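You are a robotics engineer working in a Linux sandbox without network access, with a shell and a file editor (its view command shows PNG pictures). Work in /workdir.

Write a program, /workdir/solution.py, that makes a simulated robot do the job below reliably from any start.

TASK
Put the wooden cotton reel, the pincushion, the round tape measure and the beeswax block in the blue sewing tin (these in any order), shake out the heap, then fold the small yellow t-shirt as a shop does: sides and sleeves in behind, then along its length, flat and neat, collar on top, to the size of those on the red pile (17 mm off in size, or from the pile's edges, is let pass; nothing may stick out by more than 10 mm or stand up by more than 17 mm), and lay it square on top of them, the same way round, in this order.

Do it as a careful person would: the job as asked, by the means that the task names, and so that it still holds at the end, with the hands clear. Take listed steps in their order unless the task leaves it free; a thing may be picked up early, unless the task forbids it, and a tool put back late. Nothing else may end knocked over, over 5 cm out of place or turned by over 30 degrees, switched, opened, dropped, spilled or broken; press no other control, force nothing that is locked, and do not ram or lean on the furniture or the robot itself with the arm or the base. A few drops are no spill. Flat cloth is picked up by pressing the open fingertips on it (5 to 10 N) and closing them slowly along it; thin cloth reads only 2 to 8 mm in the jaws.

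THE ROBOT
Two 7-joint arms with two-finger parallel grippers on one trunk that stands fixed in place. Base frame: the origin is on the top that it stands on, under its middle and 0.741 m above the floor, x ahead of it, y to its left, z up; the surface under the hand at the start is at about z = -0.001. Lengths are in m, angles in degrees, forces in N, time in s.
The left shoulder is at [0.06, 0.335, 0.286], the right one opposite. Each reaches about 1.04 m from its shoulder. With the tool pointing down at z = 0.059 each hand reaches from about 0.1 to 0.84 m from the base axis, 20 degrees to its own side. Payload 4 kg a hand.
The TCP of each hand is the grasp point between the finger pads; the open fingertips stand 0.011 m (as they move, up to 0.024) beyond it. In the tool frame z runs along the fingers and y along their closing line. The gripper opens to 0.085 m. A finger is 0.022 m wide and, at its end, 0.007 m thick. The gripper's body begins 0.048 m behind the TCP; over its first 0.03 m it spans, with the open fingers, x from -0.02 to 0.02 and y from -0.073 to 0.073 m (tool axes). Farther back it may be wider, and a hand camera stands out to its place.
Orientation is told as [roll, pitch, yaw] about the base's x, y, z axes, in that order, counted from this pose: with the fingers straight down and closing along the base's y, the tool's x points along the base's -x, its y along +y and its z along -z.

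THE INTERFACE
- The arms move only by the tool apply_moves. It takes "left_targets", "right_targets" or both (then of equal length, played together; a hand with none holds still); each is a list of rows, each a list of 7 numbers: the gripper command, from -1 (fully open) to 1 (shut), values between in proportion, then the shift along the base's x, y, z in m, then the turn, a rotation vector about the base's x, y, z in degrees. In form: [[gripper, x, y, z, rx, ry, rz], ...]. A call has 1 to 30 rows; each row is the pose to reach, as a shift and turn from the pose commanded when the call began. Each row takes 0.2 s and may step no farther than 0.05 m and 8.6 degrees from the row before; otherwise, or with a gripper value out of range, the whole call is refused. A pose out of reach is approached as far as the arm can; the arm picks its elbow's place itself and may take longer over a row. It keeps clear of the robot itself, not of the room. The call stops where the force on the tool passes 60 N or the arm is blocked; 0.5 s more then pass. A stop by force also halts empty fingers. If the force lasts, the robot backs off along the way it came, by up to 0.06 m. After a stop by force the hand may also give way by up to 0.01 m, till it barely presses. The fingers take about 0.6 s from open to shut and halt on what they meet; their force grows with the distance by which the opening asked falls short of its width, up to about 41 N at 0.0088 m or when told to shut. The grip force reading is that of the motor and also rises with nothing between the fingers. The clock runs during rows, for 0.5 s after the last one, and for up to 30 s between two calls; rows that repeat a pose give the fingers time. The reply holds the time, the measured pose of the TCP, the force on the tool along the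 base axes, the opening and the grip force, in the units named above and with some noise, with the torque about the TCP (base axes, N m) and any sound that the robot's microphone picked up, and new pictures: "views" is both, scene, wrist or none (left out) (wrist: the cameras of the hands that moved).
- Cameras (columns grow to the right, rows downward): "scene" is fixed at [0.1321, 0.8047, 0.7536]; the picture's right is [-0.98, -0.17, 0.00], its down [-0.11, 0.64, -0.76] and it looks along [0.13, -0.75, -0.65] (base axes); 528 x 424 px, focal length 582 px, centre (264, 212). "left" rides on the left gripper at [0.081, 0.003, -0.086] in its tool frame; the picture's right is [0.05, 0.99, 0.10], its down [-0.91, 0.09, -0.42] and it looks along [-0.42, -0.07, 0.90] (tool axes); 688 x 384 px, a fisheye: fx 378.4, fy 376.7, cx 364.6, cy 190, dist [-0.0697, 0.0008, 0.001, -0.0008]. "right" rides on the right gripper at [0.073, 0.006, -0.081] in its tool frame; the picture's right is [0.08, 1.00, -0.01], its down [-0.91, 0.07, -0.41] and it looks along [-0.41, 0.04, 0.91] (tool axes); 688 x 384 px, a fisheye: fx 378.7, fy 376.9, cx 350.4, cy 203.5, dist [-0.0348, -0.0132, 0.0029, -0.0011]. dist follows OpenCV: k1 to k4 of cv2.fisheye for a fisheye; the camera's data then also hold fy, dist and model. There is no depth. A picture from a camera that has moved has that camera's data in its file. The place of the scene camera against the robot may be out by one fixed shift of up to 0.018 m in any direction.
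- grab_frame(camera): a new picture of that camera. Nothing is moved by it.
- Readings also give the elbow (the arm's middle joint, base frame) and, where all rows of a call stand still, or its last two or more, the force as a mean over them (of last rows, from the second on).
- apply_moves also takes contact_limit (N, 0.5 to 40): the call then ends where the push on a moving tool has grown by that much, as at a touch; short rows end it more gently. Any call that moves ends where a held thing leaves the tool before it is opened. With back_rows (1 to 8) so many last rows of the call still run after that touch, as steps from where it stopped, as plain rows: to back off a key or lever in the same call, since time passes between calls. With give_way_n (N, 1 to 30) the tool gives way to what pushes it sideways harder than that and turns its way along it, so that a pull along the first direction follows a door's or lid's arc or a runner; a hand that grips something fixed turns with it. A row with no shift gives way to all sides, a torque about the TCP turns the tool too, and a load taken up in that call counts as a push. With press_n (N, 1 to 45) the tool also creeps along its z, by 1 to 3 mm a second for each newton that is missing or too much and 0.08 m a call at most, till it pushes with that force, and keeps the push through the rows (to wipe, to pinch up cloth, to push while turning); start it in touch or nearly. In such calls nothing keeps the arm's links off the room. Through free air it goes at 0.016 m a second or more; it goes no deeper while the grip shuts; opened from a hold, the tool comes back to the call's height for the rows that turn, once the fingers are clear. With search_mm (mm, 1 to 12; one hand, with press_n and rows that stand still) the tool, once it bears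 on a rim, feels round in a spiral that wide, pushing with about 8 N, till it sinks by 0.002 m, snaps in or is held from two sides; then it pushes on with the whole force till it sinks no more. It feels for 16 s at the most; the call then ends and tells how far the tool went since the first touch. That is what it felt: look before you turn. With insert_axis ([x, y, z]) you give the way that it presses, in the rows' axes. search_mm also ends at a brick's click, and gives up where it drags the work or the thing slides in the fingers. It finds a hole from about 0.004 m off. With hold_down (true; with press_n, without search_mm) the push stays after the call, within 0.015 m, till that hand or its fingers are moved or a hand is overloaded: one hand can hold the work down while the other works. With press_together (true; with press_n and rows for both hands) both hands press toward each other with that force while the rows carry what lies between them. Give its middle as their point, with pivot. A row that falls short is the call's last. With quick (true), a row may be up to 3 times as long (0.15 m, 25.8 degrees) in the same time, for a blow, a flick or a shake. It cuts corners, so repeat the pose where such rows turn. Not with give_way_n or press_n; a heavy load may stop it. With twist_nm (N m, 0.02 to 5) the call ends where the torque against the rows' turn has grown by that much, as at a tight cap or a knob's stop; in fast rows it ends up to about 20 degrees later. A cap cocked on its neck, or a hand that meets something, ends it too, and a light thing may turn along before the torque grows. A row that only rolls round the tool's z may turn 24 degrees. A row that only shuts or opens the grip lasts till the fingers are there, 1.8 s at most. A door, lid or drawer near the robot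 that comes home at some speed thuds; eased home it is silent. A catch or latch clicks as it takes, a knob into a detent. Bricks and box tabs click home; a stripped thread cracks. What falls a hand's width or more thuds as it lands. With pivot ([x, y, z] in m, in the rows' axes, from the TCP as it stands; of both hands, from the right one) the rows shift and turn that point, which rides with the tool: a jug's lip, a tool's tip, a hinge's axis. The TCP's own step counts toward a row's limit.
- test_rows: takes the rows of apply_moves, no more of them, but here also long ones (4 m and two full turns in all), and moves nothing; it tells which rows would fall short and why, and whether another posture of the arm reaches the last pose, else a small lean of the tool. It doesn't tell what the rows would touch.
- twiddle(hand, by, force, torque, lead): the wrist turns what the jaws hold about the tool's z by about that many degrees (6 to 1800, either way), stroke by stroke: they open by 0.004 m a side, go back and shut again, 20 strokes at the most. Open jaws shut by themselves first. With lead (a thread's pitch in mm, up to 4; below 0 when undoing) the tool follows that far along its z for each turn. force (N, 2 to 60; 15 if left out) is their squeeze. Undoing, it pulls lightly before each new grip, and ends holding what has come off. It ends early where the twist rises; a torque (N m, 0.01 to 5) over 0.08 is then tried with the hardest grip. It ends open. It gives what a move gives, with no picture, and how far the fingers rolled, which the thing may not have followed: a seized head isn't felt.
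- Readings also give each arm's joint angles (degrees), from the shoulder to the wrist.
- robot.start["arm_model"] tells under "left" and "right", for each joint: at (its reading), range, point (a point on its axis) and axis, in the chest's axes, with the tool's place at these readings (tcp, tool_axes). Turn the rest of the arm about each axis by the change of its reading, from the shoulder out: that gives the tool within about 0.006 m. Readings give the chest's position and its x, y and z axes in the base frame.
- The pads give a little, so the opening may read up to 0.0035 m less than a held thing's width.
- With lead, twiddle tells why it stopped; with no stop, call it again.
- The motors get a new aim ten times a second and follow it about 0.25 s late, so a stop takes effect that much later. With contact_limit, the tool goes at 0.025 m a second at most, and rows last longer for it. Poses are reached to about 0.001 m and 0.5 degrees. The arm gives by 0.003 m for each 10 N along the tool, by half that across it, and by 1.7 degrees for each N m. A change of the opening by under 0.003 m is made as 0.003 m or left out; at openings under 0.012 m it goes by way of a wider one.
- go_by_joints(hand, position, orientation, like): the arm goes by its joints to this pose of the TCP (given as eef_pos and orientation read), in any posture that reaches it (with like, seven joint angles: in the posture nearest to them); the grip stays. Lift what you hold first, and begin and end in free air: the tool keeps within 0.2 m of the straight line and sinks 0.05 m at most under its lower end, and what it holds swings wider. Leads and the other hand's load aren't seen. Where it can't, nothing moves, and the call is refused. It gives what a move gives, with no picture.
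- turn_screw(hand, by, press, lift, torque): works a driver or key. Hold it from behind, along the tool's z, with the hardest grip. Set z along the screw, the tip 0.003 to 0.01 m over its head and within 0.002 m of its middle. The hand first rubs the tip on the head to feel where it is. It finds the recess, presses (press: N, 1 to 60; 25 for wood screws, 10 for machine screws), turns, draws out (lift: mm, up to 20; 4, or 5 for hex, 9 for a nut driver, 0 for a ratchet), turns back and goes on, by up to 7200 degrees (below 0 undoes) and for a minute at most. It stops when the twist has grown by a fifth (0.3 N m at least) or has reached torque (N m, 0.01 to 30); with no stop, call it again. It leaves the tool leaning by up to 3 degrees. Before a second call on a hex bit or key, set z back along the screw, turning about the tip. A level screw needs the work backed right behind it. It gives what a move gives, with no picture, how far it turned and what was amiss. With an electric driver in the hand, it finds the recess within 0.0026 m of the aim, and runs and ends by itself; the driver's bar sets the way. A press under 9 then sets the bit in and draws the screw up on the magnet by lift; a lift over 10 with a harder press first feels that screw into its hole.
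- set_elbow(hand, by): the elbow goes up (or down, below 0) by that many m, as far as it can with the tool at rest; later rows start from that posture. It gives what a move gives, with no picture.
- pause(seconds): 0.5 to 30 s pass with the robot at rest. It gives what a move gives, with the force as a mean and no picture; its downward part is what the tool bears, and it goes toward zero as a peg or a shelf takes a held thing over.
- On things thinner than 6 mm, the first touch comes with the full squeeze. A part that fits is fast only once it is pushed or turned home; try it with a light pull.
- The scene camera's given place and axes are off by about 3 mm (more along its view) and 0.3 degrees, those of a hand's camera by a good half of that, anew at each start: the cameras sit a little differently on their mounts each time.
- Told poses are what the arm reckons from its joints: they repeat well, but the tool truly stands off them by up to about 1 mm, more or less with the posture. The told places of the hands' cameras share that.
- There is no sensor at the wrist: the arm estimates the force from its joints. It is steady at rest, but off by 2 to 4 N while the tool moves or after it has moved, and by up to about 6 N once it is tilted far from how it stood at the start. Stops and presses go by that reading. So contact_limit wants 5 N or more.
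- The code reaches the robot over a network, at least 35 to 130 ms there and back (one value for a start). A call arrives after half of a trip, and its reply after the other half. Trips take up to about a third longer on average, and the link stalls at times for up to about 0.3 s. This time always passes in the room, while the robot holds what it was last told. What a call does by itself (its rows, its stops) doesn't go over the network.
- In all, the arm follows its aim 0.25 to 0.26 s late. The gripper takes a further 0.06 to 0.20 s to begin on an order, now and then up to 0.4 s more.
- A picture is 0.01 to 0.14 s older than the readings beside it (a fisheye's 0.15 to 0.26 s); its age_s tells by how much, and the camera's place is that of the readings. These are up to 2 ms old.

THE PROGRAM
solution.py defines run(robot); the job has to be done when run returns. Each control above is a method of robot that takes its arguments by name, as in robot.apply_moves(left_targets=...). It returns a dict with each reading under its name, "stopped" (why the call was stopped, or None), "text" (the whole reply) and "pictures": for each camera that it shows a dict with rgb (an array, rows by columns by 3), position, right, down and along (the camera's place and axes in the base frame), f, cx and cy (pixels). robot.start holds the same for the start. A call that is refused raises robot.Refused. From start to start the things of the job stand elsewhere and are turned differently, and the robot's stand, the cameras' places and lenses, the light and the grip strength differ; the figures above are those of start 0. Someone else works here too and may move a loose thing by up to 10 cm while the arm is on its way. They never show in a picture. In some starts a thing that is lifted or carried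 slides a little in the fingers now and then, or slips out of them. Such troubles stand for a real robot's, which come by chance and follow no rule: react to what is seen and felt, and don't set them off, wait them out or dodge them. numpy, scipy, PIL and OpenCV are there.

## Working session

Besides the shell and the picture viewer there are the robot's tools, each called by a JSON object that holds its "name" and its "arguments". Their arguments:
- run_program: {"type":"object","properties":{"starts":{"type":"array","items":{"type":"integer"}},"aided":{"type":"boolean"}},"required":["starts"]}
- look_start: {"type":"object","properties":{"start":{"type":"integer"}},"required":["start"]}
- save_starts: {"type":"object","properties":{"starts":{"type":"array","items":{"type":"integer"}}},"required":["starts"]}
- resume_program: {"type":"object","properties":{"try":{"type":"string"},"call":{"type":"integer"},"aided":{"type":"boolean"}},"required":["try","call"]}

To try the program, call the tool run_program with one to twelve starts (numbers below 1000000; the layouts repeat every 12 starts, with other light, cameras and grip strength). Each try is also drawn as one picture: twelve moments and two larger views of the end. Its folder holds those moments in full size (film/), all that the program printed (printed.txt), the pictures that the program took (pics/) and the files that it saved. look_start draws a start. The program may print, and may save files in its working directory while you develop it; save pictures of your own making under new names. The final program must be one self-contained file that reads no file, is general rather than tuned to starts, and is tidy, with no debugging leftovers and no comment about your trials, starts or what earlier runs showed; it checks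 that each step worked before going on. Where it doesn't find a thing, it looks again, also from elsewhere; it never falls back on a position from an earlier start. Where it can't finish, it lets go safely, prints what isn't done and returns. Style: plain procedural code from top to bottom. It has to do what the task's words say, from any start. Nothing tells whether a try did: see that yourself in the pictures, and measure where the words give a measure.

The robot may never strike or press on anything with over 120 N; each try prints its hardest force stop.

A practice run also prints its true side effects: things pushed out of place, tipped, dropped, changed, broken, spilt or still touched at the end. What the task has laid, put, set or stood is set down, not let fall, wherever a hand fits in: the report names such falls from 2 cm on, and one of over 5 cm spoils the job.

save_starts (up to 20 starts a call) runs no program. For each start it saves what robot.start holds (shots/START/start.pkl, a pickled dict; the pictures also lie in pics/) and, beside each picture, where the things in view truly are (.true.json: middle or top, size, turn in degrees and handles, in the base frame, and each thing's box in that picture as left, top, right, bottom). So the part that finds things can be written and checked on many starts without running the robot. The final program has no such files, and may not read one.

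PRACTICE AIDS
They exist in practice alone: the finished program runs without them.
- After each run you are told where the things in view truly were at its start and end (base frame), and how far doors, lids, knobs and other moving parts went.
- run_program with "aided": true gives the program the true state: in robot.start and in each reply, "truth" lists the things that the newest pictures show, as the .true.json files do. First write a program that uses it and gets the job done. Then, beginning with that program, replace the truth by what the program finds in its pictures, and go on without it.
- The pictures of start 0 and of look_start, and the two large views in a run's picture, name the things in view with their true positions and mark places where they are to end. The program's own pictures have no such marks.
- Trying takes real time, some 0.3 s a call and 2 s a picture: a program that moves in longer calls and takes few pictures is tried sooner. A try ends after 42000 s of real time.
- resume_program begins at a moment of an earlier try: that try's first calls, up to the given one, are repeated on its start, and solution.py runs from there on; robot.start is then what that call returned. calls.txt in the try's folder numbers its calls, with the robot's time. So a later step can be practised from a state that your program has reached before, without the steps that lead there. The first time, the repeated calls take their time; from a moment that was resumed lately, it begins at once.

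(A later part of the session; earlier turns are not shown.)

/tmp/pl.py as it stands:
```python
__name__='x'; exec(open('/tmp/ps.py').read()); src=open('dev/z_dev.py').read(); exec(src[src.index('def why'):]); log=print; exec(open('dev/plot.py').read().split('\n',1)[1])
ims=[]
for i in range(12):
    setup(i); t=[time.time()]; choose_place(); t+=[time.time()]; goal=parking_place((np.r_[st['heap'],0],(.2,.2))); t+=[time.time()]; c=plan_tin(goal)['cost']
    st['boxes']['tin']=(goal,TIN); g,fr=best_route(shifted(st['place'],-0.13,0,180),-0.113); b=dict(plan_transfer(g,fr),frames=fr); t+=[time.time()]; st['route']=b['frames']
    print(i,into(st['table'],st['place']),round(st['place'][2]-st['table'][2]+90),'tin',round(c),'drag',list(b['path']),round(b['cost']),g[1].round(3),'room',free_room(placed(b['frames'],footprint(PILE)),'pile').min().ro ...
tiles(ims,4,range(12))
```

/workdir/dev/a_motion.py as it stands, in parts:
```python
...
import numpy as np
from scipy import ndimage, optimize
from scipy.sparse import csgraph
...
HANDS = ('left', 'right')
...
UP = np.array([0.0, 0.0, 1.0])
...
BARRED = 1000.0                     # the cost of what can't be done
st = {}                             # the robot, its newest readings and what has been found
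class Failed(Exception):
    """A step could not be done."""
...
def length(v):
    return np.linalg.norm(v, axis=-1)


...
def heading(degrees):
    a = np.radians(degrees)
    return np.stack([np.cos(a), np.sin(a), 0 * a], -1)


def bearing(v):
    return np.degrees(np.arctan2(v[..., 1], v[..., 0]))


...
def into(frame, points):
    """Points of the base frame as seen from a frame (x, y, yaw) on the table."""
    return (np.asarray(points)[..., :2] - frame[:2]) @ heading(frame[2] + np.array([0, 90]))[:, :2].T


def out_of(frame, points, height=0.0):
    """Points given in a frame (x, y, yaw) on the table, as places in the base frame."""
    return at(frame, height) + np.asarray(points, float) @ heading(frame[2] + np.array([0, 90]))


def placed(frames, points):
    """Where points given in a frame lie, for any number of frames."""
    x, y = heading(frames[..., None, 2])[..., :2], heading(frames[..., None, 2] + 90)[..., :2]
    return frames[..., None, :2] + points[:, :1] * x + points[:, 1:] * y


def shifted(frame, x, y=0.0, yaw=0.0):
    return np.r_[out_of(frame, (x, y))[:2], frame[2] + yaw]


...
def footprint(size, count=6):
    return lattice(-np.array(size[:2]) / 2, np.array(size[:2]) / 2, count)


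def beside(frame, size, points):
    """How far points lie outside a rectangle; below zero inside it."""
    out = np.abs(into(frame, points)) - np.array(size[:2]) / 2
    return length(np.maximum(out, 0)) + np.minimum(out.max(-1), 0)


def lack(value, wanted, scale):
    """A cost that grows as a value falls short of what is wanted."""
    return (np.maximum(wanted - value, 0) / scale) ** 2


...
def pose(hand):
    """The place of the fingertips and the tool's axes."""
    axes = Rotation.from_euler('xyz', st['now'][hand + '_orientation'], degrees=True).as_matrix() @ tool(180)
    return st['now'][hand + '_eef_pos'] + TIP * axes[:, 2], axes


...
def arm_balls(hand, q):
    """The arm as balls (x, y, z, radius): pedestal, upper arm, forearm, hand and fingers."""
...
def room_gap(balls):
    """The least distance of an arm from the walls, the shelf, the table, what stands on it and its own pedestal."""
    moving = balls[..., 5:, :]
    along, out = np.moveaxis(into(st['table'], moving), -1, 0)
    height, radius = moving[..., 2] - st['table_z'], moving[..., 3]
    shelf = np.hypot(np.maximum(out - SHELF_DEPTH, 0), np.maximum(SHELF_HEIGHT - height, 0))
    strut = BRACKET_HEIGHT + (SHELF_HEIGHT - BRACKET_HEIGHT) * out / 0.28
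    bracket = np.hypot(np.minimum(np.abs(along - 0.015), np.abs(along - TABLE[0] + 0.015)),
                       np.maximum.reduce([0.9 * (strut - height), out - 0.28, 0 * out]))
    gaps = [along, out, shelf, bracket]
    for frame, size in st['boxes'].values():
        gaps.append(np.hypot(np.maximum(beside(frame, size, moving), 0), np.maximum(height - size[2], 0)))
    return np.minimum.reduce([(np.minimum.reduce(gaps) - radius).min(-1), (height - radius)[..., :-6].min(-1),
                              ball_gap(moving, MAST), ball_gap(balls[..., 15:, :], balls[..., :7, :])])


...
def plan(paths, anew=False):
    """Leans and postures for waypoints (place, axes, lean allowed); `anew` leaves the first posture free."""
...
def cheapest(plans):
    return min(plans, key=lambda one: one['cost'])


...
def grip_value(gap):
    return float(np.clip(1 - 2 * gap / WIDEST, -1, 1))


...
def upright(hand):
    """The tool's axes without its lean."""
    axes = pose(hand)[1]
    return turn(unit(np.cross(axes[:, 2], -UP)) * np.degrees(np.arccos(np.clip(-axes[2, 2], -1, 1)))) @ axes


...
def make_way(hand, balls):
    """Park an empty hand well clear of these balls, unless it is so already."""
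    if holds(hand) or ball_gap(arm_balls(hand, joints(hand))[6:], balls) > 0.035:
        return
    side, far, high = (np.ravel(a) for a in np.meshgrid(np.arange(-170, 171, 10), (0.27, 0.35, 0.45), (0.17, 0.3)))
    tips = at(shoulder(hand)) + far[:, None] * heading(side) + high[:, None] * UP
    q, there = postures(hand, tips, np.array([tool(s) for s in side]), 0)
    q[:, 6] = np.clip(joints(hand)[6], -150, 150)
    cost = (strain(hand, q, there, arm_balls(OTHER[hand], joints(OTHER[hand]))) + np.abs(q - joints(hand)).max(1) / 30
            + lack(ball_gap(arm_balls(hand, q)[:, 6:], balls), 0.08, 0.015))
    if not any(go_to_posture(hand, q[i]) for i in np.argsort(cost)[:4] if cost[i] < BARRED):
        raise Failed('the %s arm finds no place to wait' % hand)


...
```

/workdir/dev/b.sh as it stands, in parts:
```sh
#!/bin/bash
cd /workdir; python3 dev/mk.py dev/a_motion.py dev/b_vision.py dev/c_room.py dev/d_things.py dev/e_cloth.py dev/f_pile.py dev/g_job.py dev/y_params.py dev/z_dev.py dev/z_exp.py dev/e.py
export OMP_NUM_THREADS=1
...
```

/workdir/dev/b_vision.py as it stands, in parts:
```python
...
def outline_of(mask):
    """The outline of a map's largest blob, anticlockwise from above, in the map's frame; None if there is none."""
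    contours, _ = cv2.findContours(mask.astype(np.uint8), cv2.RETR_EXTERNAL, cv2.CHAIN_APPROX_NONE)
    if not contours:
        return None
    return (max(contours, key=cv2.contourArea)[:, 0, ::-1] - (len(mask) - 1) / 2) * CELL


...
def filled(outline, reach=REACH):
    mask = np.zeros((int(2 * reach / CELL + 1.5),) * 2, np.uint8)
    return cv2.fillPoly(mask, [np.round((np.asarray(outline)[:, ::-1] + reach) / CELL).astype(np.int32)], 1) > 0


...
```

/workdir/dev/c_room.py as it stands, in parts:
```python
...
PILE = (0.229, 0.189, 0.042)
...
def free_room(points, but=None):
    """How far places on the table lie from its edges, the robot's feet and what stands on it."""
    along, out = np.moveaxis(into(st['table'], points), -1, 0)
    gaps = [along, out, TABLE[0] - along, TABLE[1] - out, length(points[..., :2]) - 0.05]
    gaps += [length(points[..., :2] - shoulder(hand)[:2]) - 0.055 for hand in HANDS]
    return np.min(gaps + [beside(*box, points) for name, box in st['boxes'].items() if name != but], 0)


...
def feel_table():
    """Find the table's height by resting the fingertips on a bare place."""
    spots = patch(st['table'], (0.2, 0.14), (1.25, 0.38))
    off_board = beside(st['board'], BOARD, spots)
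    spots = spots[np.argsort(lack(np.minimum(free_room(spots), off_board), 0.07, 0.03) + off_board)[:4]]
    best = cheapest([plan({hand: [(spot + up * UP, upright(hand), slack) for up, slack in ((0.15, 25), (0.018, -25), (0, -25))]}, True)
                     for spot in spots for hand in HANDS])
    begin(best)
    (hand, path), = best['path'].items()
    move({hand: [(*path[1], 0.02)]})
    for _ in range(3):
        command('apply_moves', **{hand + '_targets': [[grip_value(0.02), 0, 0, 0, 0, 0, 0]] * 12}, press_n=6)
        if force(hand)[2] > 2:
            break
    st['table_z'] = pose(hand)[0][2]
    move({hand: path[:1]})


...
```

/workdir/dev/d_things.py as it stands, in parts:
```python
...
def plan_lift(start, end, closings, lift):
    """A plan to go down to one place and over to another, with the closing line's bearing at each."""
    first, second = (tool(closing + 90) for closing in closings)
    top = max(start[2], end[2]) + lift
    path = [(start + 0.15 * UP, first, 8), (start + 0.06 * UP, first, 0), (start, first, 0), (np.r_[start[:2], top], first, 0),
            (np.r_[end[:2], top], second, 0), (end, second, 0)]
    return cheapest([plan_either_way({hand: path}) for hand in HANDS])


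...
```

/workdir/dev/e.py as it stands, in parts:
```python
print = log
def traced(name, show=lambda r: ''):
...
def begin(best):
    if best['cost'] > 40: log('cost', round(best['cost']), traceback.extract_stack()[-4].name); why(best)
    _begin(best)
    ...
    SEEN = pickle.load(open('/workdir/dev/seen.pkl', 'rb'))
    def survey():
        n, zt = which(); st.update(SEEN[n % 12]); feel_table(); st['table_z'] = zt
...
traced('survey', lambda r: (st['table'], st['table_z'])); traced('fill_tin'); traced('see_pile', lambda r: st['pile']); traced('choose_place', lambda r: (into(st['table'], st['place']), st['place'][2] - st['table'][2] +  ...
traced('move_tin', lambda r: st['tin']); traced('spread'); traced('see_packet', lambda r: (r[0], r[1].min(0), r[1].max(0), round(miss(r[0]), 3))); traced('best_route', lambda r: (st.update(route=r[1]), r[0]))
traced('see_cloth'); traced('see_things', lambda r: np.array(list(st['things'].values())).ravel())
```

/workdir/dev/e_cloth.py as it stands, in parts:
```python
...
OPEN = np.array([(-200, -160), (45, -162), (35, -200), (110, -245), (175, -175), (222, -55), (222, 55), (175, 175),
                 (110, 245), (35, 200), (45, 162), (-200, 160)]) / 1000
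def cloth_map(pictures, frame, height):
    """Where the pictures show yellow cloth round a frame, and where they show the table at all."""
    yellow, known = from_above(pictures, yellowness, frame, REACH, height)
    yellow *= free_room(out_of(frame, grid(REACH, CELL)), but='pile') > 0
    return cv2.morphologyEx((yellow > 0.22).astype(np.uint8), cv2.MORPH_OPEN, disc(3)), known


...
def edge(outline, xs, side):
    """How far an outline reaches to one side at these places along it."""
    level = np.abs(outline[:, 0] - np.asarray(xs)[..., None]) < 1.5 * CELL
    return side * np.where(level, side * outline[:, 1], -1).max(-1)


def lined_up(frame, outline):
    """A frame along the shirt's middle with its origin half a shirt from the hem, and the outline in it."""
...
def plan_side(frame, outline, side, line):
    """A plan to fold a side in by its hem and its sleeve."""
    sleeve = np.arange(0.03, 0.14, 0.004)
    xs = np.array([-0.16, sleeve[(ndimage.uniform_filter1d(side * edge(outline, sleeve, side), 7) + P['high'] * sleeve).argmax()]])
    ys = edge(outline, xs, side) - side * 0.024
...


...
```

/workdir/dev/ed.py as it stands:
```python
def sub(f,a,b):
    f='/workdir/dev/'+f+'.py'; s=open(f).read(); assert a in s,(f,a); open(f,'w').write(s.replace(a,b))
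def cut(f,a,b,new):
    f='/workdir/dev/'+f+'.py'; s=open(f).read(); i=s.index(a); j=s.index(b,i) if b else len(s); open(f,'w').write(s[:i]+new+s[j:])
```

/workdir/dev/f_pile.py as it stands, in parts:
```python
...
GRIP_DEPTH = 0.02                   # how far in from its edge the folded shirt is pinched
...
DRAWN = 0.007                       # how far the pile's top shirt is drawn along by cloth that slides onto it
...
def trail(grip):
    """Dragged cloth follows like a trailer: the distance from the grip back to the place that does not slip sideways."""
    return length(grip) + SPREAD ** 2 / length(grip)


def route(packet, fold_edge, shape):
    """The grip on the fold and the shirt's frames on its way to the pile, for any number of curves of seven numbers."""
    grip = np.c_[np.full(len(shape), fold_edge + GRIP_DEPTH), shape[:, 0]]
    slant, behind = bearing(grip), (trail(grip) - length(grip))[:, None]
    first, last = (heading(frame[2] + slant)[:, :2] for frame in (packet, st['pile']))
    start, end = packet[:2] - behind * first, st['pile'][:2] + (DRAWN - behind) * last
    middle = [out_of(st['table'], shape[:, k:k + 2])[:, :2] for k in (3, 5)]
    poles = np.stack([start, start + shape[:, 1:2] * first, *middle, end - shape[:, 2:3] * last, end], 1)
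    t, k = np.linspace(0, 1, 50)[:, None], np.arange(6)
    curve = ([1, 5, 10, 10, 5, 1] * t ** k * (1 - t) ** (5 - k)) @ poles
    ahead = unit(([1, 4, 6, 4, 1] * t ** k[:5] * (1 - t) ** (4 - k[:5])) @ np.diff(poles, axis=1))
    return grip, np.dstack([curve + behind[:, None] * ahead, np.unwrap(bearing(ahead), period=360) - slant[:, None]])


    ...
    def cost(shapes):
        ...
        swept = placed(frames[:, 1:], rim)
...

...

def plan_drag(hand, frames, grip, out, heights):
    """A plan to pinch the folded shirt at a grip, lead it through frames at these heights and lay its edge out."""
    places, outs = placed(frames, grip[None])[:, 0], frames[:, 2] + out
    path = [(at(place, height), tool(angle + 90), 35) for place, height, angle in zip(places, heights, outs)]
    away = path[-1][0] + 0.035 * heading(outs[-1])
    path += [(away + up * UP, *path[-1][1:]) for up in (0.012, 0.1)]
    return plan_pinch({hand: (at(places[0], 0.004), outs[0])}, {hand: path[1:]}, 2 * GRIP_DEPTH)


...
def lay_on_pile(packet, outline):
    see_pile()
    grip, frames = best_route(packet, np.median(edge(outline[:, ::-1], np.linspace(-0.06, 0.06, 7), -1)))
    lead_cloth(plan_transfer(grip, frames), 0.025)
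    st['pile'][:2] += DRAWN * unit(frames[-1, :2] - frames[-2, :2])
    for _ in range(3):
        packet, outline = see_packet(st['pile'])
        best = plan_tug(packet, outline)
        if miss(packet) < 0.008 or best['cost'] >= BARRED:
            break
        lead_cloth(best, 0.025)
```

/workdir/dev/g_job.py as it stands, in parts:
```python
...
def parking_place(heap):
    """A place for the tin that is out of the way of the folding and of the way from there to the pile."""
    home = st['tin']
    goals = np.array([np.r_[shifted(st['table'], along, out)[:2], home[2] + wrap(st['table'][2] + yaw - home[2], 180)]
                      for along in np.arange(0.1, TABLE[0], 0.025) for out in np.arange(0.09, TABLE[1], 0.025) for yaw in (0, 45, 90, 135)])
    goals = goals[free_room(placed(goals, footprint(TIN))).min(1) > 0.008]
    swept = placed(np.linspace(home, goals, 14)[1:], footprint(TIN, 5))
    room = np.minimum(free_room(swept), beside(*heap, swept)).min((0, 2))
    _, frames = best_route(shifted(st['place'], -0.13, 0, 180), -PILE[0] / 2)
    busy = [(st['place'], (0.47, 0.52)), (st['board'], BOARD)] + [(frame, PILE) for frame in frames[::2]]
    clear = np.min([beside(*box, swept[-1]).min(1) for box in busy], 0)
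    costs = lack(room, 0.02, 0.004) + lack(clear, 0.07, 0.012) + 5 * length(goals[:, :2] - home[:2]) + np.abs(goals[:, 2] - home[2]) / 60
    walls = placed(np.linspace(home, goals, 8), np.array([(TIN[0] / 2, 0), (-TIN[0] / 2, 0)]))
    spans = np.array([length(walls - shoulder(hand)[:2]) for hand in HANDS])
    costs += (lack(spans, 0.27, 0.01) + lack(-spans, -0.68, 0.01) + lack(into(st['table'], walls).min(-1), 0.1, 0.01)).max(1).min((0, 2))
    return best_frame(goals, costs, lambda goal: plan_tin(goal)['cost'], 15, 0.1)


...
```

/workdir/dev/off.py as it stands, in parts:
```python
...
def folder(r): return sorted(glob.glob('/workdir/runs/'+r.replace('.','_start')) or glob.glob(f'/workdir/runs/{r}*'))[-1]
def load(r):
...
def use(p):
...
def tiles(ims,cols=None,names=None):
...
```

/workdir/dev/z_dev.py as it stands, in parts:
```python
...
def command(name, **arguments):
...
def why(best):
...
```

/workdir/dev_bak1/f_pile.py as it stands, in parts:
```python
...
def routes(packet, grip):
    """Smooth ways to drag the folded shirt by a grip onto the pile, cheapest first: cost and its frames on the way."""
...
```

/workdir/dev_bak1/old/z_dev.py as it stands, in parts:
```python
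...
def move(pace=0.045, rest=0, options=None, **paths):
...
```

```bash
cd /workdir; cat > dev/sum.sh <<'E'
#!/bin/bash
for d in $(ls -d runs/$1_start* | sort -V); do f=$d/out.txt; echo -n "${d##*start}: "; grep -E "^## variant" $f | sed 's/.*} //' | tr '\n' ' ';  grep -E "^## survey" $f | sed 's/.*float64(//; s/\(.......\).*/\1/' | tr '\n' ' '; grep -E "^cost|^[A-Za-z.]*Error|^[a-z.]*Failed|Starting|line .* in |^## overlap|^real" $f | sed 's/|.*//; s/ *File.*py", line [0-9]* *, in//; s/## overlap/ov/; s/Starting again with the shirt/AGAIN/' | grep -vE "^ (run|main|job|g)$" | tr '\n' ';' | cut -c1-${2:-330}; done
E
chmod +x dev/sum.sh; dev/sum.sh 029; cut -c1-150 runs/029_start3/out.txt | sed 's/ q .*//' | head -50
```

```text
0: (0, -0.001) 0.03120  fill_tin;real total 261;
1: (1, -0.009) 0.00310  fill_tin;real total 311;
2: (2, -0.007) 0.03240  fill_tin; see_things; view; view; go_to_posture;real total 134;
3: (3, -0.007) 0.03690  fill_tin; see_things; view; view; go_to_posture;real total 79;
4: (4, -0.006) 0.06150  fill_tin; see_things; view; view; go_to_posture;real total 141;
5: (5, -0.001) -0.0005 ov 0.9;ov 0.94;cost 1012 fold;AGAIN: the arms do not reach;ov 0.83;AGAIN: the shirt lies face up; shake_out_and_fold;real total 1098;
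6: (6, -0.009) 0.02640  fill_tin;real total 292;
7: (7, -0.006)  survey; feel_table; begin; begin; make_way;real total 39;
8: (8, 0.0) 0.05270  fill_tin;real total 282;
9: (9, -0.009) 0.06960  fill_tin;real total 163;
10: (10, -0.004) 0.03240  fill_tin; see_things; see_tin; view; view; go_to_posture;real total 42;
11: (11, -0.006)  survey; feel_table; begin; begin; make_way;real total 41;
## variant {'wide': {'left': 0.11, 'right': 0.1}, 'high': 0.15, 'more': (0.003, 0.005), 'arc': 0.2, 'ys': (-0.07, 0.07), 'deep': 0.04, 'tries': 2} (3,
[1] go_by 1s t 2.0 +2.0 | r [ 0.201 -0.075  0.45 ] lean 12 gap 0.0853 F [0.6, -0.8, 0.9]
[2] snap#0 right  top 0.104 open 0.21 own [[0.209, 0.006, -0.006], [0.208, 0.08, -0.006], [0.321, 0.125, -0.006], [0.13, 0.04, -0.006]] neck [0.246, 0
[3] go_by 2s t 5.5 +3.5 | r [ 0.282 -0.114  0.498] lean 13 gap 0.0853 F [-2.4, 0.2, -0.1]
[4] snap#1 right  top 0.104 open 0.21 own [[0.209, 0.006, -0.006], [0.208, 0.08, -0.006], [0.321, 0.125, -0.006], [0.13, 0.04, -0.006]] neck [0.246, 0
[5] go_by 3s t 11.4 +5.9 | l [0.328 0.29  0.435] lean 31 gap 0.0853 F [-0.4, 3.3, 2.9]
[6] go_by 1s t 12.9 +1.5 | l [0.323 0.395 0.497] lean 33 gap 0.0853 F [-1.1, 0.3, 1.4]
[7] snap#2 left  top 0.104 open 0.21 own [[0.209, 0.006, -0.006], [0.208, 0.08, -0.006], [0.321, 0.125, -0.006], [0.13, 0.04, -0.006]] neck [0.246, 0.
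[8] go_by 4s t 19.9 +7.0 | l [0.294 0.394 0.514] lean 11 gap 0.0853 F [-0.2, -0.5, 1.0]
[9] snap#3 left  top 0.104 open 0.21 own [[0.209, 0.006, -0.006], [0.208, 0.08, -0.006], [0.321, 0.125, -0.006], [0.13, 0.04, -0.006]] neck [0.246, 0.
[10] go_by 3s t 25.3 +5.4 cpu 3.6 | l [0.348 0.488 0.373] lean 7 gap 0.0853 F [-1.2, -1.2, 2.6]
[11] go_by 2s t 27.7 +2.4 | l [0.574 0.457 0.146] lean 0 gap 0.0853 F [-0.4, 0.0, 3.0]
[12] apply 1s t 28.7 +1.0 | l [0.573 0.458 0.08 ] lean 0 gap 0.0208 F [-0.6, -0.8, 1.0]
[13] apply 2s t 31.7 +3.0 | l [0.573 0.458 0.067] lean 0 gap 0.0208 F [-1.4, 0.4, 1.1]
[14] apply 2s t 34.6 +2.9 | l [0.572 0.458 0.053] lean 0 gap 0.0208 F [0.1, -0.9, -0.1]
[15] apply 2s t 37.6 +3.0 | l [0.573 0.458 0.037] lean 0 gap 0.0208 F [0.3, 1.6, 2.0]
[16] apply 1s t 38.8 +1.2 | l [0.573 0.457 0.146] lean 0 gap 0.0208 F [-1.3, -0.4, 1.1]
## survey call 16 (array([ 0.706, -0.5  , 87.5  ]), np.float64(0.03690014621621303))
[17] go_by 2s t 41.5 +2.7 | r [0.31  0.083 0.437] lean 11 gap 0.0853 F [-1.1, -0.5, 1.4]
[18] go_by 1s t 43.2 +1.7 | r [0.446 0.106 0.344] lean 11 gap 0.0853 F [-2.1, 1.3, 0.7]
[19] snap#4 right  top 0.104 open 0.21 own [[0.209, 0.006, -0.006], [0.208, 0.08, -0.006], [0.321, 0.125, -0.006], [0.13, 0.04, -0.006]] neck [0.246, 
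## see_things call 19 [ 0.502  0.24   0.     0.406  0.249  0.     0.5    0.187  0.     0.405  0.199 10.   ]
[20] go_by 2s t 47.0 +3.8 cpu 1.6 | r [ 0.483 -0.177  0.337] lean 0 gap 0.0853 F [-0.8, 0.5, 2.0]
[21] go_by 5s t 56.9 +9.9 | l [0.502 0.241 0.204] lean 0 gap 0.0208 F [-0.2, 1.5, 2.2]
[22] snap#5 left  top 0.104 open 0.21 own [[0.209, 0.006, -0.006], [0.208, 0.08, -0.006], [0.321, 0.125, -0.006], [0.13, 0.04, -0.006]] neck [0.246, 0
[23] go_by 1s t 59.1 +2.2 | r [0.449 0.085 0.344] lean 11 gap 0.0853 F [-1.5, 0.1, 0.2]
[24] snap#6 right  top 0.104 open 0.21 own [[0.209, 0.006, -0.006], [0.208, 0.08, -0.006], [0.321, 0.125, -0.006], [0.13, 0.04, -0.006]] neck [0.246, 
## see_things call 24 [ 0.499  0.234  0.     0.405  0.246  0.     0.499  0.184  0.     0.404  0.196 10.   ]
[25] go_by 2s t 62.7 +3.6 cpu 1.5 | r [ 0.483 -0.177  0.337] lean 0 gap 0.0853 F [-1.7, 0.8, 0.1]
[26] go_by 1s t 63.5 +0.8 | l [0.499 0.234 0.204] lean 0 gap 0.0208 F [-1.4, -0.4, 0.4]
[27] snap#7 left  top 0.104 open 0.21 own [[0.209, 0.006, -0.006], [0.208, 0.08, -0.006], [0.321, 0.125, -0.006], [0.13, 0.04, -0.006]] neck [0.246, 0
[28] go_by 1s t 65.8 +2.3 | r [0.447 0.108 0.344] lean 11 gap 0.0853 F [-2.2, -0.6, 1.6]
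[29] snap#8 right  top 0.104 open 0.21 own [[0.209, 0.006, -0.006], [0.208, 0.08, -0.006], [0.321, 0.125, -0.006], [0.13, 0.04, -0.006]] neck [0.246, 
[30] go_by 1s t 67.5 +1.7 | r [0.551 0.086 0.282] lean 19 gap 0.0853 F [-2.0, 0.5, 1.2]
[31] snap#9 right  top 0.104 open 0.21 own [[0.209, 0.006, -0.006], [0.208, 0.08, -0.006], [0.321, 0.125, -0.006], [0.13, 0.04, -0.006]] neck [0.246, 
[32] go_by 4s t 74.3 +6.8 cpu 2.2 | l [0.244 0.174 0.458] lean 40 gap 0.0208 F [-2.0, -1.4, 2.6]
[33] snap#10 left  top 0.104 open 0.21 own [[0.209, 0.006, -0.006], [0.208, 0.08, -0.006], [0.321, 0.125, -0.006], [0.13, 0.04, -0.006]] neck [0.246, 
[34] go_by 1s t 76.3 +2.0 | l [0.207 0.172 0.363] lean 18 gap 0.0208 F [-0.8, 1.0, 1.2]
[35] snap#11 left  top 0.104 open 0.21 own [[0.209, 0.006, -0.006], [0.208, 0.08, -0.006], [0.321, 0.125, -0.006], [0.13, 0.04, -0.006]] neck [0.246, 
[36] go_by 2s t 79.4 +3.1 cpu 1.2 | r [ 0.471 -0.047  0.457] lean 36 gap 0.0853 F [-1.5, 1.2, -0.3]
[37] snap#12 right  top 0.104 open 0.21 own [[0.209, 0.006, -0.006], [0.208, 0.08, -0.006], [0.321, 0.125, -0.006], [0.13, 0.04, -0.006]] neck [0.246,
[38] go_by 2s t 82.5 +3.1 | r [ 0.443 -0.097  0.463] lean 36 gap 0.0853 F [-0.9, 0.6, 1.1]
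    !! the right wrist leant on something, up to 16 N
    !! stopped (right hand): the arm was blocked; the commanded pose is now the measured one
[39] go_by 1s t 83.8 +1.3 | r [ 0.452 -0.072  0.461] lean 35 gap 0.0853 F [-1.7, -0.5, 2.5]
    !! the right wrist leant on something, up to 32 N
    !! stopped (right hand): the arm was blocked; the commanded pose is now the measured one
Traceback (most recent call last):
  File "solution.py", line 1475, in run
    try: main()
```

```bash
cd /workdir; grep -E "^(##|cost|why|Start|    !!)" runs/029_start5/out.txt | cut -c1-200; cat dev/st.py; cat dev/res.py
```

```text
## variant {'wide': {'left': 0.13, 'right': 0.1}, 'high': 0.15, 'more': (0.003, 0.005), 'arc': 0.2, 'ys': (-0.07, 0.07), 'deep': 0.04, 'tries': 2} (5, -0.001)
## survey call 15 (array([ 0.626, -0.524, 80.75 ]), np.float64(-0.000599963445918901))
## see_things call 18 [ 0.533  0.203  0.     0.418  0.217  0.     0.493  0.153  0.     0.434  0.147 25.   ]
## see_things call 31 [ 0.478  0.007  0.     0.42   0.218  0.     0.494  0.155  0.     0.436  0.149 25.   ]
## see_things call 43 [ 0.479  0.003  0.     0.488  0.07   0.     0.494  0.152  0.     0.436  0.146 25.   ]
## see_things call 55 [ 0.478  0.004  0.     0.487  0.072  0.     0.415  0.011  0.     0.436  0.148 25.   ]
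## see_things call 66 [ 0.478  0.004  0.     0.487  0.071  0.     0.415  0.01   0.     0.42   0.074 83.041]
## fill_tin call 66 
## see_pile call 68 [  0.183   0.507 347.155]
## choose_place call 68 (array([0.58, 0.34]), np.float64(0.0))
## see_cloth call 70 
## best_route call 70 (None, array([-0.095,  0.009]))
## move_tin call 84 [  0.646   0.66  170.706]
## see_cloth call 91 
## see_cloth call 103 
## overlap 0.9
## see_cloth call 115 
## overlap 0.94
## spread call 115 
cost 1012 fold
why l2/11 s 1000 room 0.029 other 0.043 joint 11 miss 0.068 [ 43  80  -2  24 -12 106 -27] [ 0.448 -0.16  -0.001]
Starting again with the shirt: the arms do not reach
## see_cloth call 119 
## see_cloth call 127 
## see_cloth call 139 
## overlap 0.83
## see_cloth call 151 
Starting again with the shirt: the shirt lies face up
## see_cloth call 154 
"""st.py reach scale run[:stages] ... : top-down maps of groups of overview pictures"""
exec(open('/workdir/dev/off.py').read())
reach,scale=float(sys.argv[1]),float(sys.argv[2]); ims=[];names=[];cols=None
for a in sys.argv[3:]:
    if a.startswith('c'): cols=int(a[1:]); continue
    r,_,ix=a.partition(':'); sh=load(r); groups=[]; last=-9
    for p in sh:
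        if p['cam']!='scene' and p['position'][2]>0.25:
            g=p.get('group')
            if (p['call']-last>3) if g is None else (not groups or groups[-1][0].get('group')!=g): groups.append([])
            groups[-1].append(p); last=p['call']
    for i in ([int(x) for x in ix.split(',')] if ix else range(len(groups))):
        if i>=len(groups): ims.append(0*ims[0]); names.append(''); continue
        ps=groups[i]; fr=st['place'].copy()
        o=outline_of(cv2.morphologyEx((from_above(ps,yellowness,fr,0.6,0.008)[0]>0.22).astype(np.uint8),cv2.MORPH_OPEN,disc(3))) if 'mid' not in ps[0] else into(fr,[ps[0]['mid']])
        if o is not None: fr[:2]=out_of(fr,(o.min(0)+o.max(0))/2)[:2]
        CELL=0.002/scale; im=np.ascontiguousarray(rgb_map(ps,fr,reach,ps[0].get('level',0.008))[::-1,::-1]); n=len(im)
        for k in np.arange(0,2*reach,0.05): cv2.line(im,(int(k/CELL),n-6),(int(k/CELL),n),(255,255,255),1)
        for t in [x for p in ps for x in p['truth'] or [] if 'yellow' in x['name']][:1]:
            for c in into(fr,t['own_corners']+[t['neck']]): cv2.circle(im,(int((reach-c[1])/CELL),int((reach-c[0])/CELL)),2,(255,0,0),-1)
            cv2.putText(im,f"top {t['top_z']-st['table_z']:.3f} {t['lies_open']}",(3,30),0,0.45,(255,255,255),1)
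        CELL=0.002; ims.append(im); names.append(f'{r}:{i} c{ps[-1]["call"]}')
tiles(ims,cols,names)
"""res.py RUN...: observer pictures, top view with the pile's edges, and stereo height map"""
exec(open('/workdir/dev/off.py').read())
ims=[];names=[]
def stereo(ms,pile,lo=0.036):
    global CELL
    CELL=0.00125; hs=lo+np.arange(0,0.074,0.002); cost=[]; rgbs=[]
    for h in hs:
        m=[rgb_map([p],pile,0.16,h).astype(np.float32) for p in ms]; rgbs.append((m[0]+m[1])/2)
        g=[np.log(x+20) for x in m]; g=[cv2.GaussianBlur(x,(0,0),0.7)-cv2.GaussianBlur(x,(0,0),4) for x in g]
        B=lambda x:cv2.GaussianBlur(x.sum(2),(0,0),4)
        cost.append(B(g[0]*g[1])/np.sqrt(B(g[0]**2)*B(g[1]**2)+1e-12))
    k=ndimage.gaussian_filter(np.array(cost),(0.5,1.6,1.6)).argmax(0); H=hs[k]-lo-0.006
    im=rgb_map(ms,pile,0.16,lo+0.02)
    y=yellowness({'rgb':im})>0.22; o=outline_of(y); y=filled(o,0.16)
    hm=np.ascontiguousarray(cv2.applyColorMap(np.clip(H/0.05*255,0,255).astype(np.uint8),cv2.COLORMAP_JET)[...,::-1]*y[...,None])
    for a in (im,hm): cv2.rectangle(a,(128-76,128-92),(128+76,128+92),(255,255,255),1)
    CELL=0.002
    return im[::-1,::-1],hm[::-1,::-1],o,np.percentile(H[cv2.erode(y.astype(np.uint8),disc(8))>0],[50,90,99.7])
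if __name__=='__main__':
  for r in sys.argv[1:]:
    sh=load(r); pile=st['pile'].copy()
    ms=[p for p in sh if (p.get('group') or 0)<0]
    for p in [p for p in sh if p['cam']=='right' and 'group' not in p][-4:]:
        ims.append(cv2.resize(p['rgb'][:330,185:515],(257,257),interpolation=cv2.INTER_AREA)); names.append(r)
    for k in range(0,len(ms),2):
        im,hm,o,H=stereo(ms[k:k+2],pile)
        print(r,'extent',o.min(0),o.max(0),'H med/90/max',H,[round(t['top_z']-st['table_z']-0.042,3) for t in ms[k]['truth'] or [] if 'yellow' in t['name']])
        ims+=[im,hm]; names+=['','']
  tiles(ims,4,names)
```

```bash
cd /workdir; sed -i "s/if i>=len(groups)/if i>=len(groups) or -i>len(groups)/" dev/st.py; python3 dev/st.py 0.33 0.9 c4 029.5:-9,-8,-7,-6,-5,-4,-3,-2 && echo ok
```

```text
ok
```

View /workdir/pics/a.png

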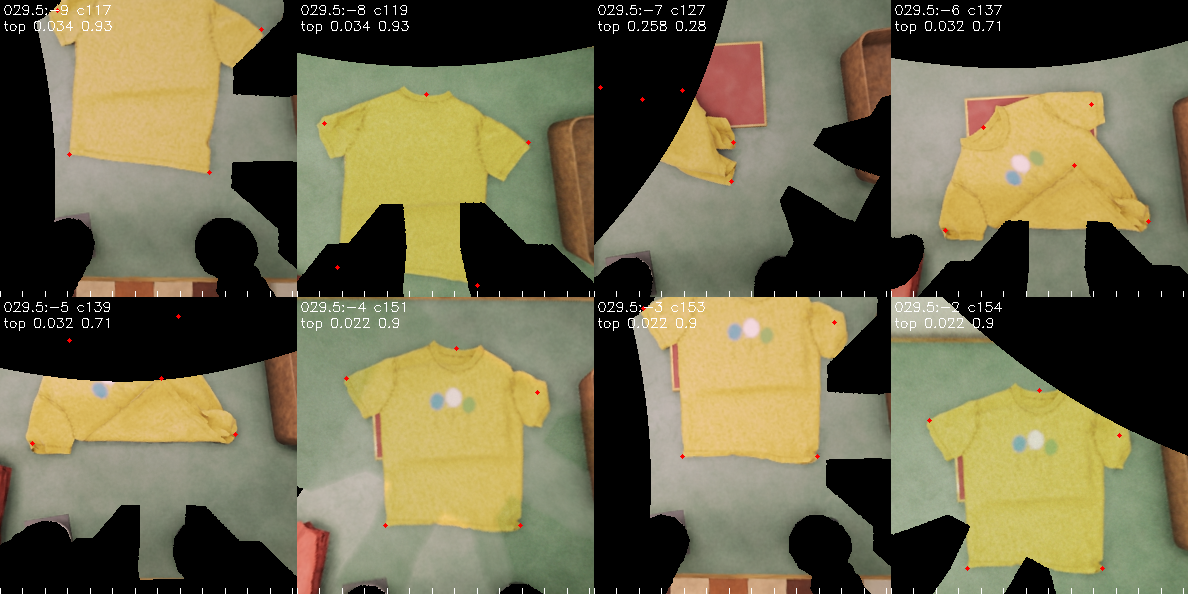

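```bash
cd /workdir; cat >> dev/off.py <<'E'
def cloth_at(sh,call,frame,h=0.004,back=6):
    ps=[p for p in sh if call-back<=p['call']<=call]; use(ps[-1]); st['cloth'],known=cloth_map(ps,frame,h); return outline_of(st['cloth'])
_src=open('/workdir/dev/z_dev.py').read(); exec(_src[_src.index('def why'):_src.index('print = log')]); log=print
E
cat > /tmp/a.py <<'E'
exec(open('/workdir/dev/off.py').read())
sh=load('029.5'); o=cloth_at(sh,115,st['place']); fr,o=lined_up(st['place'],o); print(into(st['place'],fr),fr[2]-st['place'][2], st['place'])
_pp=plan_pinch
def plan_pinch(spots,*a,**k):
    b=_pp(spots,*a,**k); print(spots,b['cost']); why(b); return b
plan_side(fr,o,-1,-0.092)
plan_side(st['place'],outline_of(filled(OPEN)),-1,-0.092)
E
OMP_NUM_THREADS=1 python3 /tmp/a.py
```

```text
Traceback (most recent call last):
  File "/tmp/a.py", line 1, in <module>
    exec(open('/workdir/dev/off.py').read())
    ~~~~^^^^^^^^^^^^^^^^^^^^^^^^^^^^^^^^^^^^
  File "<string>", line 28, in <module>
ValueError: substring not found
```

```bash
cd /workdir; sed -i "s/exec(_src\[_src.index('def why'):_src.index('print = log')\])/exec(_src[_src.index('def why'):])/" dev/off.py; OMP_NUM_THREADS=1 python3 /tmp/a.py
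```

```text
[0.019 0.002] -6.24983679366861 [ 0.384  0.104 -9.25 ]
{'left': (array([ 0.212,  0.016, -0.001]), np.float64(-105.4998367936686)), 'right': (array([ 0.453, -0.141, -0.001]), np.float64(-105.4998367936686))} 1020.0468118723439
why r2/11 s 1011 room -0.004 other 0.079 joint 27 miss 0.000 [ 30  38   3 118  11  19 126] [ 0.448 -0.16  -0.001]
{'right': (array([ 0.212,  0.016, -0.001]), np.float64(-105.4998367936686)), 'left': (array([ 0.453, -0.141, -0.001]), np.float64(-105.4998367936686))} 1012.1879454504427
why l2/11 s 1000 room 0.029 other 0.043 joint 11 miss 0.068 [ 43  80  -2  24 -12 106 -27] [ 0.448 -0.16  -0.001]
{'left': (array([ 0.204, -0.005, -0.001]), np.float64(-99.25)), 'right': (array([ 0.457, -0.131, -0.001]), np.float64(-99.25))} 17.381757824076903
{'right': (array([ 0.204, -0.005, -0.001]), np.float64(-99.25)), 'left': (array([ 0.457, -0.131, -0.001]), np.float64(-99.25))} 1011.1867723871603
```

```bash
cd /workdir; cat > /tmp/a.py <<'E'
exec(open('/workdir/dev/off.py').read())
import re
for n,z in ((2,-.007),(3,-.007),(4,-.006),(10,-.004)):
    sh=load(f'029.{n}'); use(sh[-1]); st['table_z']=z
    L=open(folder(f'029.{n}')+'/out.txt').read().split('\n')
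    for i,l in enumerate(L):
        if 'leant' in l:
            q=np.array(eval(L[i-1].split(' q ')[1]),float); h='left' if '| l' in L[i-1] else 'right'
            b=arm_balls(h,q); k=(b[:,2]+b[:,3]).argmax()
            print(n,l,q,round(room_gap(b),4),k,into(st['table'],b[k]),(b[k,2]+b[k,3]-z).round(3))
E
OMP_NUM_THREADS=1 python3 /tmp/a.py
```

```text
2     !! the right wrist leant on something, up to 16 N [ 24.  11.  -4.  75. -25.  80.  57.] 0.0049 13 [0.282 0.302] 0.78
3     !! the right wrist leant on something, up to 16 N [ 10.   6.   4.  79. -35.  86.  61.] -0.0057 13 [0.199 0.3  ] 0.791
3     !! the right wrist leant on something, up to 32 N [ 12.   8.   3.  76. -34.  86.  58.] -0.0093 13 [0.22 0.29] 0.794
4     !! the left wrist leant on something, up to 33 N [ 47.  34.  -4.  38. -13.  90.  39.] -0.0055 13 [0.947 0.303] 0.791
4     !! the left forearm leant on something, up to 21 N [ 49.  29.  -3.  46. -12.  88.  33.] -0.0086 13 [0.956 0.333] 0.794
10     !! the right forearm leant on something, up to 65 N [ 40.   5.  -1.  80.  -6.  93. 118.] -0.0013 13 [0.394 0.354] 0.788
```

```bash
cd /workdir/dev; python3 - <<'E'
exec(open('ed.py').read())
cut('c_room',"    best = cheapest([plan({hand: [(spot + up","def survey","""    best = cheapest([plan({hand: [(spot + up * UP, upright(hand), slack) for up, slack in ((0.15, 25), (0.07, 8), (0, 0))]}, True)
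                     for spot in spots for hand in HANDS])
    begin(best)
    (hand, (above, _, (spot, axes))), = best['path'].items()
    move({hand: [(spot + 0.016 * UP, axes, 0.02)]})
    for _ in range(8):
        before = pose(hand)[0][2]
        command('apply_moves', **{hand + '_targets': [[grip_value(0.02), 0, 0, 0, 0, 0, 0]] * 12}, press_n=7)
        if before - pose(hand)[0][2] < 0.002:
            st['table_z'] = pose(hand)[0][2]
            return move({hand: [above]})
    raise Failed('the table is not to be felt')


""")
sub('d_things',"(start + 0.15 * UP, first, 8)","(start + 0.145 * UP, first, 8)")
sub('a_motion',"""    strut = BRACKET""","""    shelf[..., :6] += 0.02          # the elbow passes under it even at its highest
    strut = BRACKET""")
sub('a_motion',"(0.27, 0.35, 0.45), (0.17, 0.3)","(0.23, 0.28, 0.35, 0.45), (0.17, 0.3)")
sub('a_motion',"for i in np.argsort(cost)[:4] if cost[i] < BARRED","for i in np.argsort(cost)[:24:3] if cost[i] < BARRED")
sub('a_motion',"from scipy import ndimage, optimize","from scipy import ndimage")
cut('f_pile',"def route(","def plan_drag",'''def routes(packet, grip, shapes):
    """The shirt's frames on its way to the pile, for any number of ways: straight, bend, straight, bend, straight.

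    A way is given by its first straight, the radii of its bends (to the left above zero) and its last straight.
    """
    lead, first, second, last = shapes.T
    behind, yaws = trail(grip) - length(grip), (packet[2] + 180, st['pile'][2] + 180)
    between = out_of(st['pile'], np.c_[behind - DRAWN + last, -second]) - out_of(packet, np.c_[behind - lead, -first])
    slant = np.arcsin(np.clip((second - first) / length(between), -1, 1))
    across = bearing(between) - np.degrees(slant)
    bends = [np.abs(radius) * np.radians(np.sign(radius) * angle % 360) for radius, angle in ((first, across - yaws[0]), (second, yaws[1] - across))]
    legs = [(lead, np.inf), (bends[0], first), (length(between) * np.cos(slant), np.inf), (bends[1], second), (last, np.inf)]
    left, place, yaw = np.linspace(0, sum(long for long, _ in legs), 40), out_of(packet, (behind, 0)), yaws[0]
    for long, radius in legs:
        part = np.clip(left, 0, long)
        angle = np.degrees(part / radius)
        left, place, yaw = left - long, place + (part * np.sinc(angle / 360))[..., None] * heading(yaw + angle / 2), yaw + angle
    return np.dstack([(place + behind * heading(yaw))[..., :2], yaw - 180])[:, np.abs(slant) < 1.5]


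def best_route(packet, grip):
    """The frames along a short, smooth route with room round it, which turns as little as it can at the pile."""
    radii = np.outer((1, -1), (0.07, 0.095, 0.125, 0.17, 0.25)).ravel()
    frames = routes(packet, grip, np.array([*itertools.product(np.arange(0, 0.25, 0.04), radii, radii, (0, 0.03, 0.08, 0.15, 0.22, 0.3))]))
    swept = placed(frames[1:], footprint(PILE)[beside(np.zeros(3), PILE, footprint(PILE)) > -0.001])
    steps, turns = length(np.diff(frames[..., :2], axis=0)), np.radians(np.diff(frames[..., 2], axis=0))
    near = np.clip(1 - beside(st['pile'], PILE, swept).min(2) / 0.06, 0.0, 2.5)
    room = free_room(swept, but='pile').min(2)
    crowded = lack(room, 0.025, 0.002) + lack(room, 0.005, 0.0005)
    return frames[:, (steps * (10 + 20 * near + crowded) + turns ** 2 / steps * (0.1 + 3 * near + (turns / steps / 12) ** 4)).sum(0).argmin()]


''')
sub('f_pile',"""    grip, frames = best_route(packet, np.median(edge(outline[:, ::-1], np.linspace(-0.06, 0.06, 7), -1)))
""","""    grip = np.array([np.median(edge(outline[:, ::-1], np.linspace(-0.06, 0.06, 7), -1)) + GRIP_DEPTH, 0])
    frames = best_route(packet, grip)
""")
sub('g_job',"_, frames = best_route(shifted(st['place'], -0.13, 0, 180), -PILE[0] / 2)","frames = best_route(shifted(st['place'], -0.13, 0, 180), np.array([GRIP_DEPTH - PILE[0] / 2, 0]))")
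sub('e',"lambda r: (st.update(route=r[1]), r[0])","lambda r: st.update(route=r)")
E
cd /workdir; python3 - <<'E'
s=open('/tmp/pl.py').read()
s=s.replace("g,fr=best_route(shifted(st['place'],-0.13,0,180),-0.113)","g=np.array([-.093,0]); fr=best_route(shifted(st['place'],-0.13,0,180),g)").replace("for i in range(12):","II=[int(x) for x in sys.argv[1:]] or range(12)\nfor i in II:").replace("tiles(ims,4,range(12))","tiles(ims,4,II)").replace("; src=open('dev/z_dev.py').read(); exec(src[src.index('def why'):]); log=print","")
open('/tmp/pl.py','w').write(s)
E
OMP_NUM_THREADS=1 python3 /tmp/pl.py 0 1 6 7 8 9 4 11 && echo ok
```

```text
0 [0.55 0.31] 0 tin 1 drag ['left'] 8 0.0 room 0.019 [4. 2. 2.]
1 [0.625 0.31 ] 0 tin 0 drag ['left'] 7 0.0 room 0.009 [3. 2. 2.]
6 [0.565 0.31 ] 0 tin 1 drag ['left'] 10 0.0 room 0.014 [3. 2. 2.]
7 [0.61  0.295] 0 tin 0 drag ['right'] 2041 0.0 room -0.015 [3. 2. 2.]
8 [0.595 0.28 ] 0 tin 0 drag ['right'] 11 0.0 room 0.01 [7. 2. 2.]
9 [0.58 0.28] 0 tin 4 drag ['left'] 12 0.0 room 0.005 [3. 2. 2.]
4 [0.595 0.265] -40 tin 1 drag ['right'] 5 0.0 room 0.019 [26.  2.  2.]
11 [0.58 0.28] -20 tin 1016 drag ['right'] 3080 0.0 room -0.05 [3. 3. 2.]
ok
```

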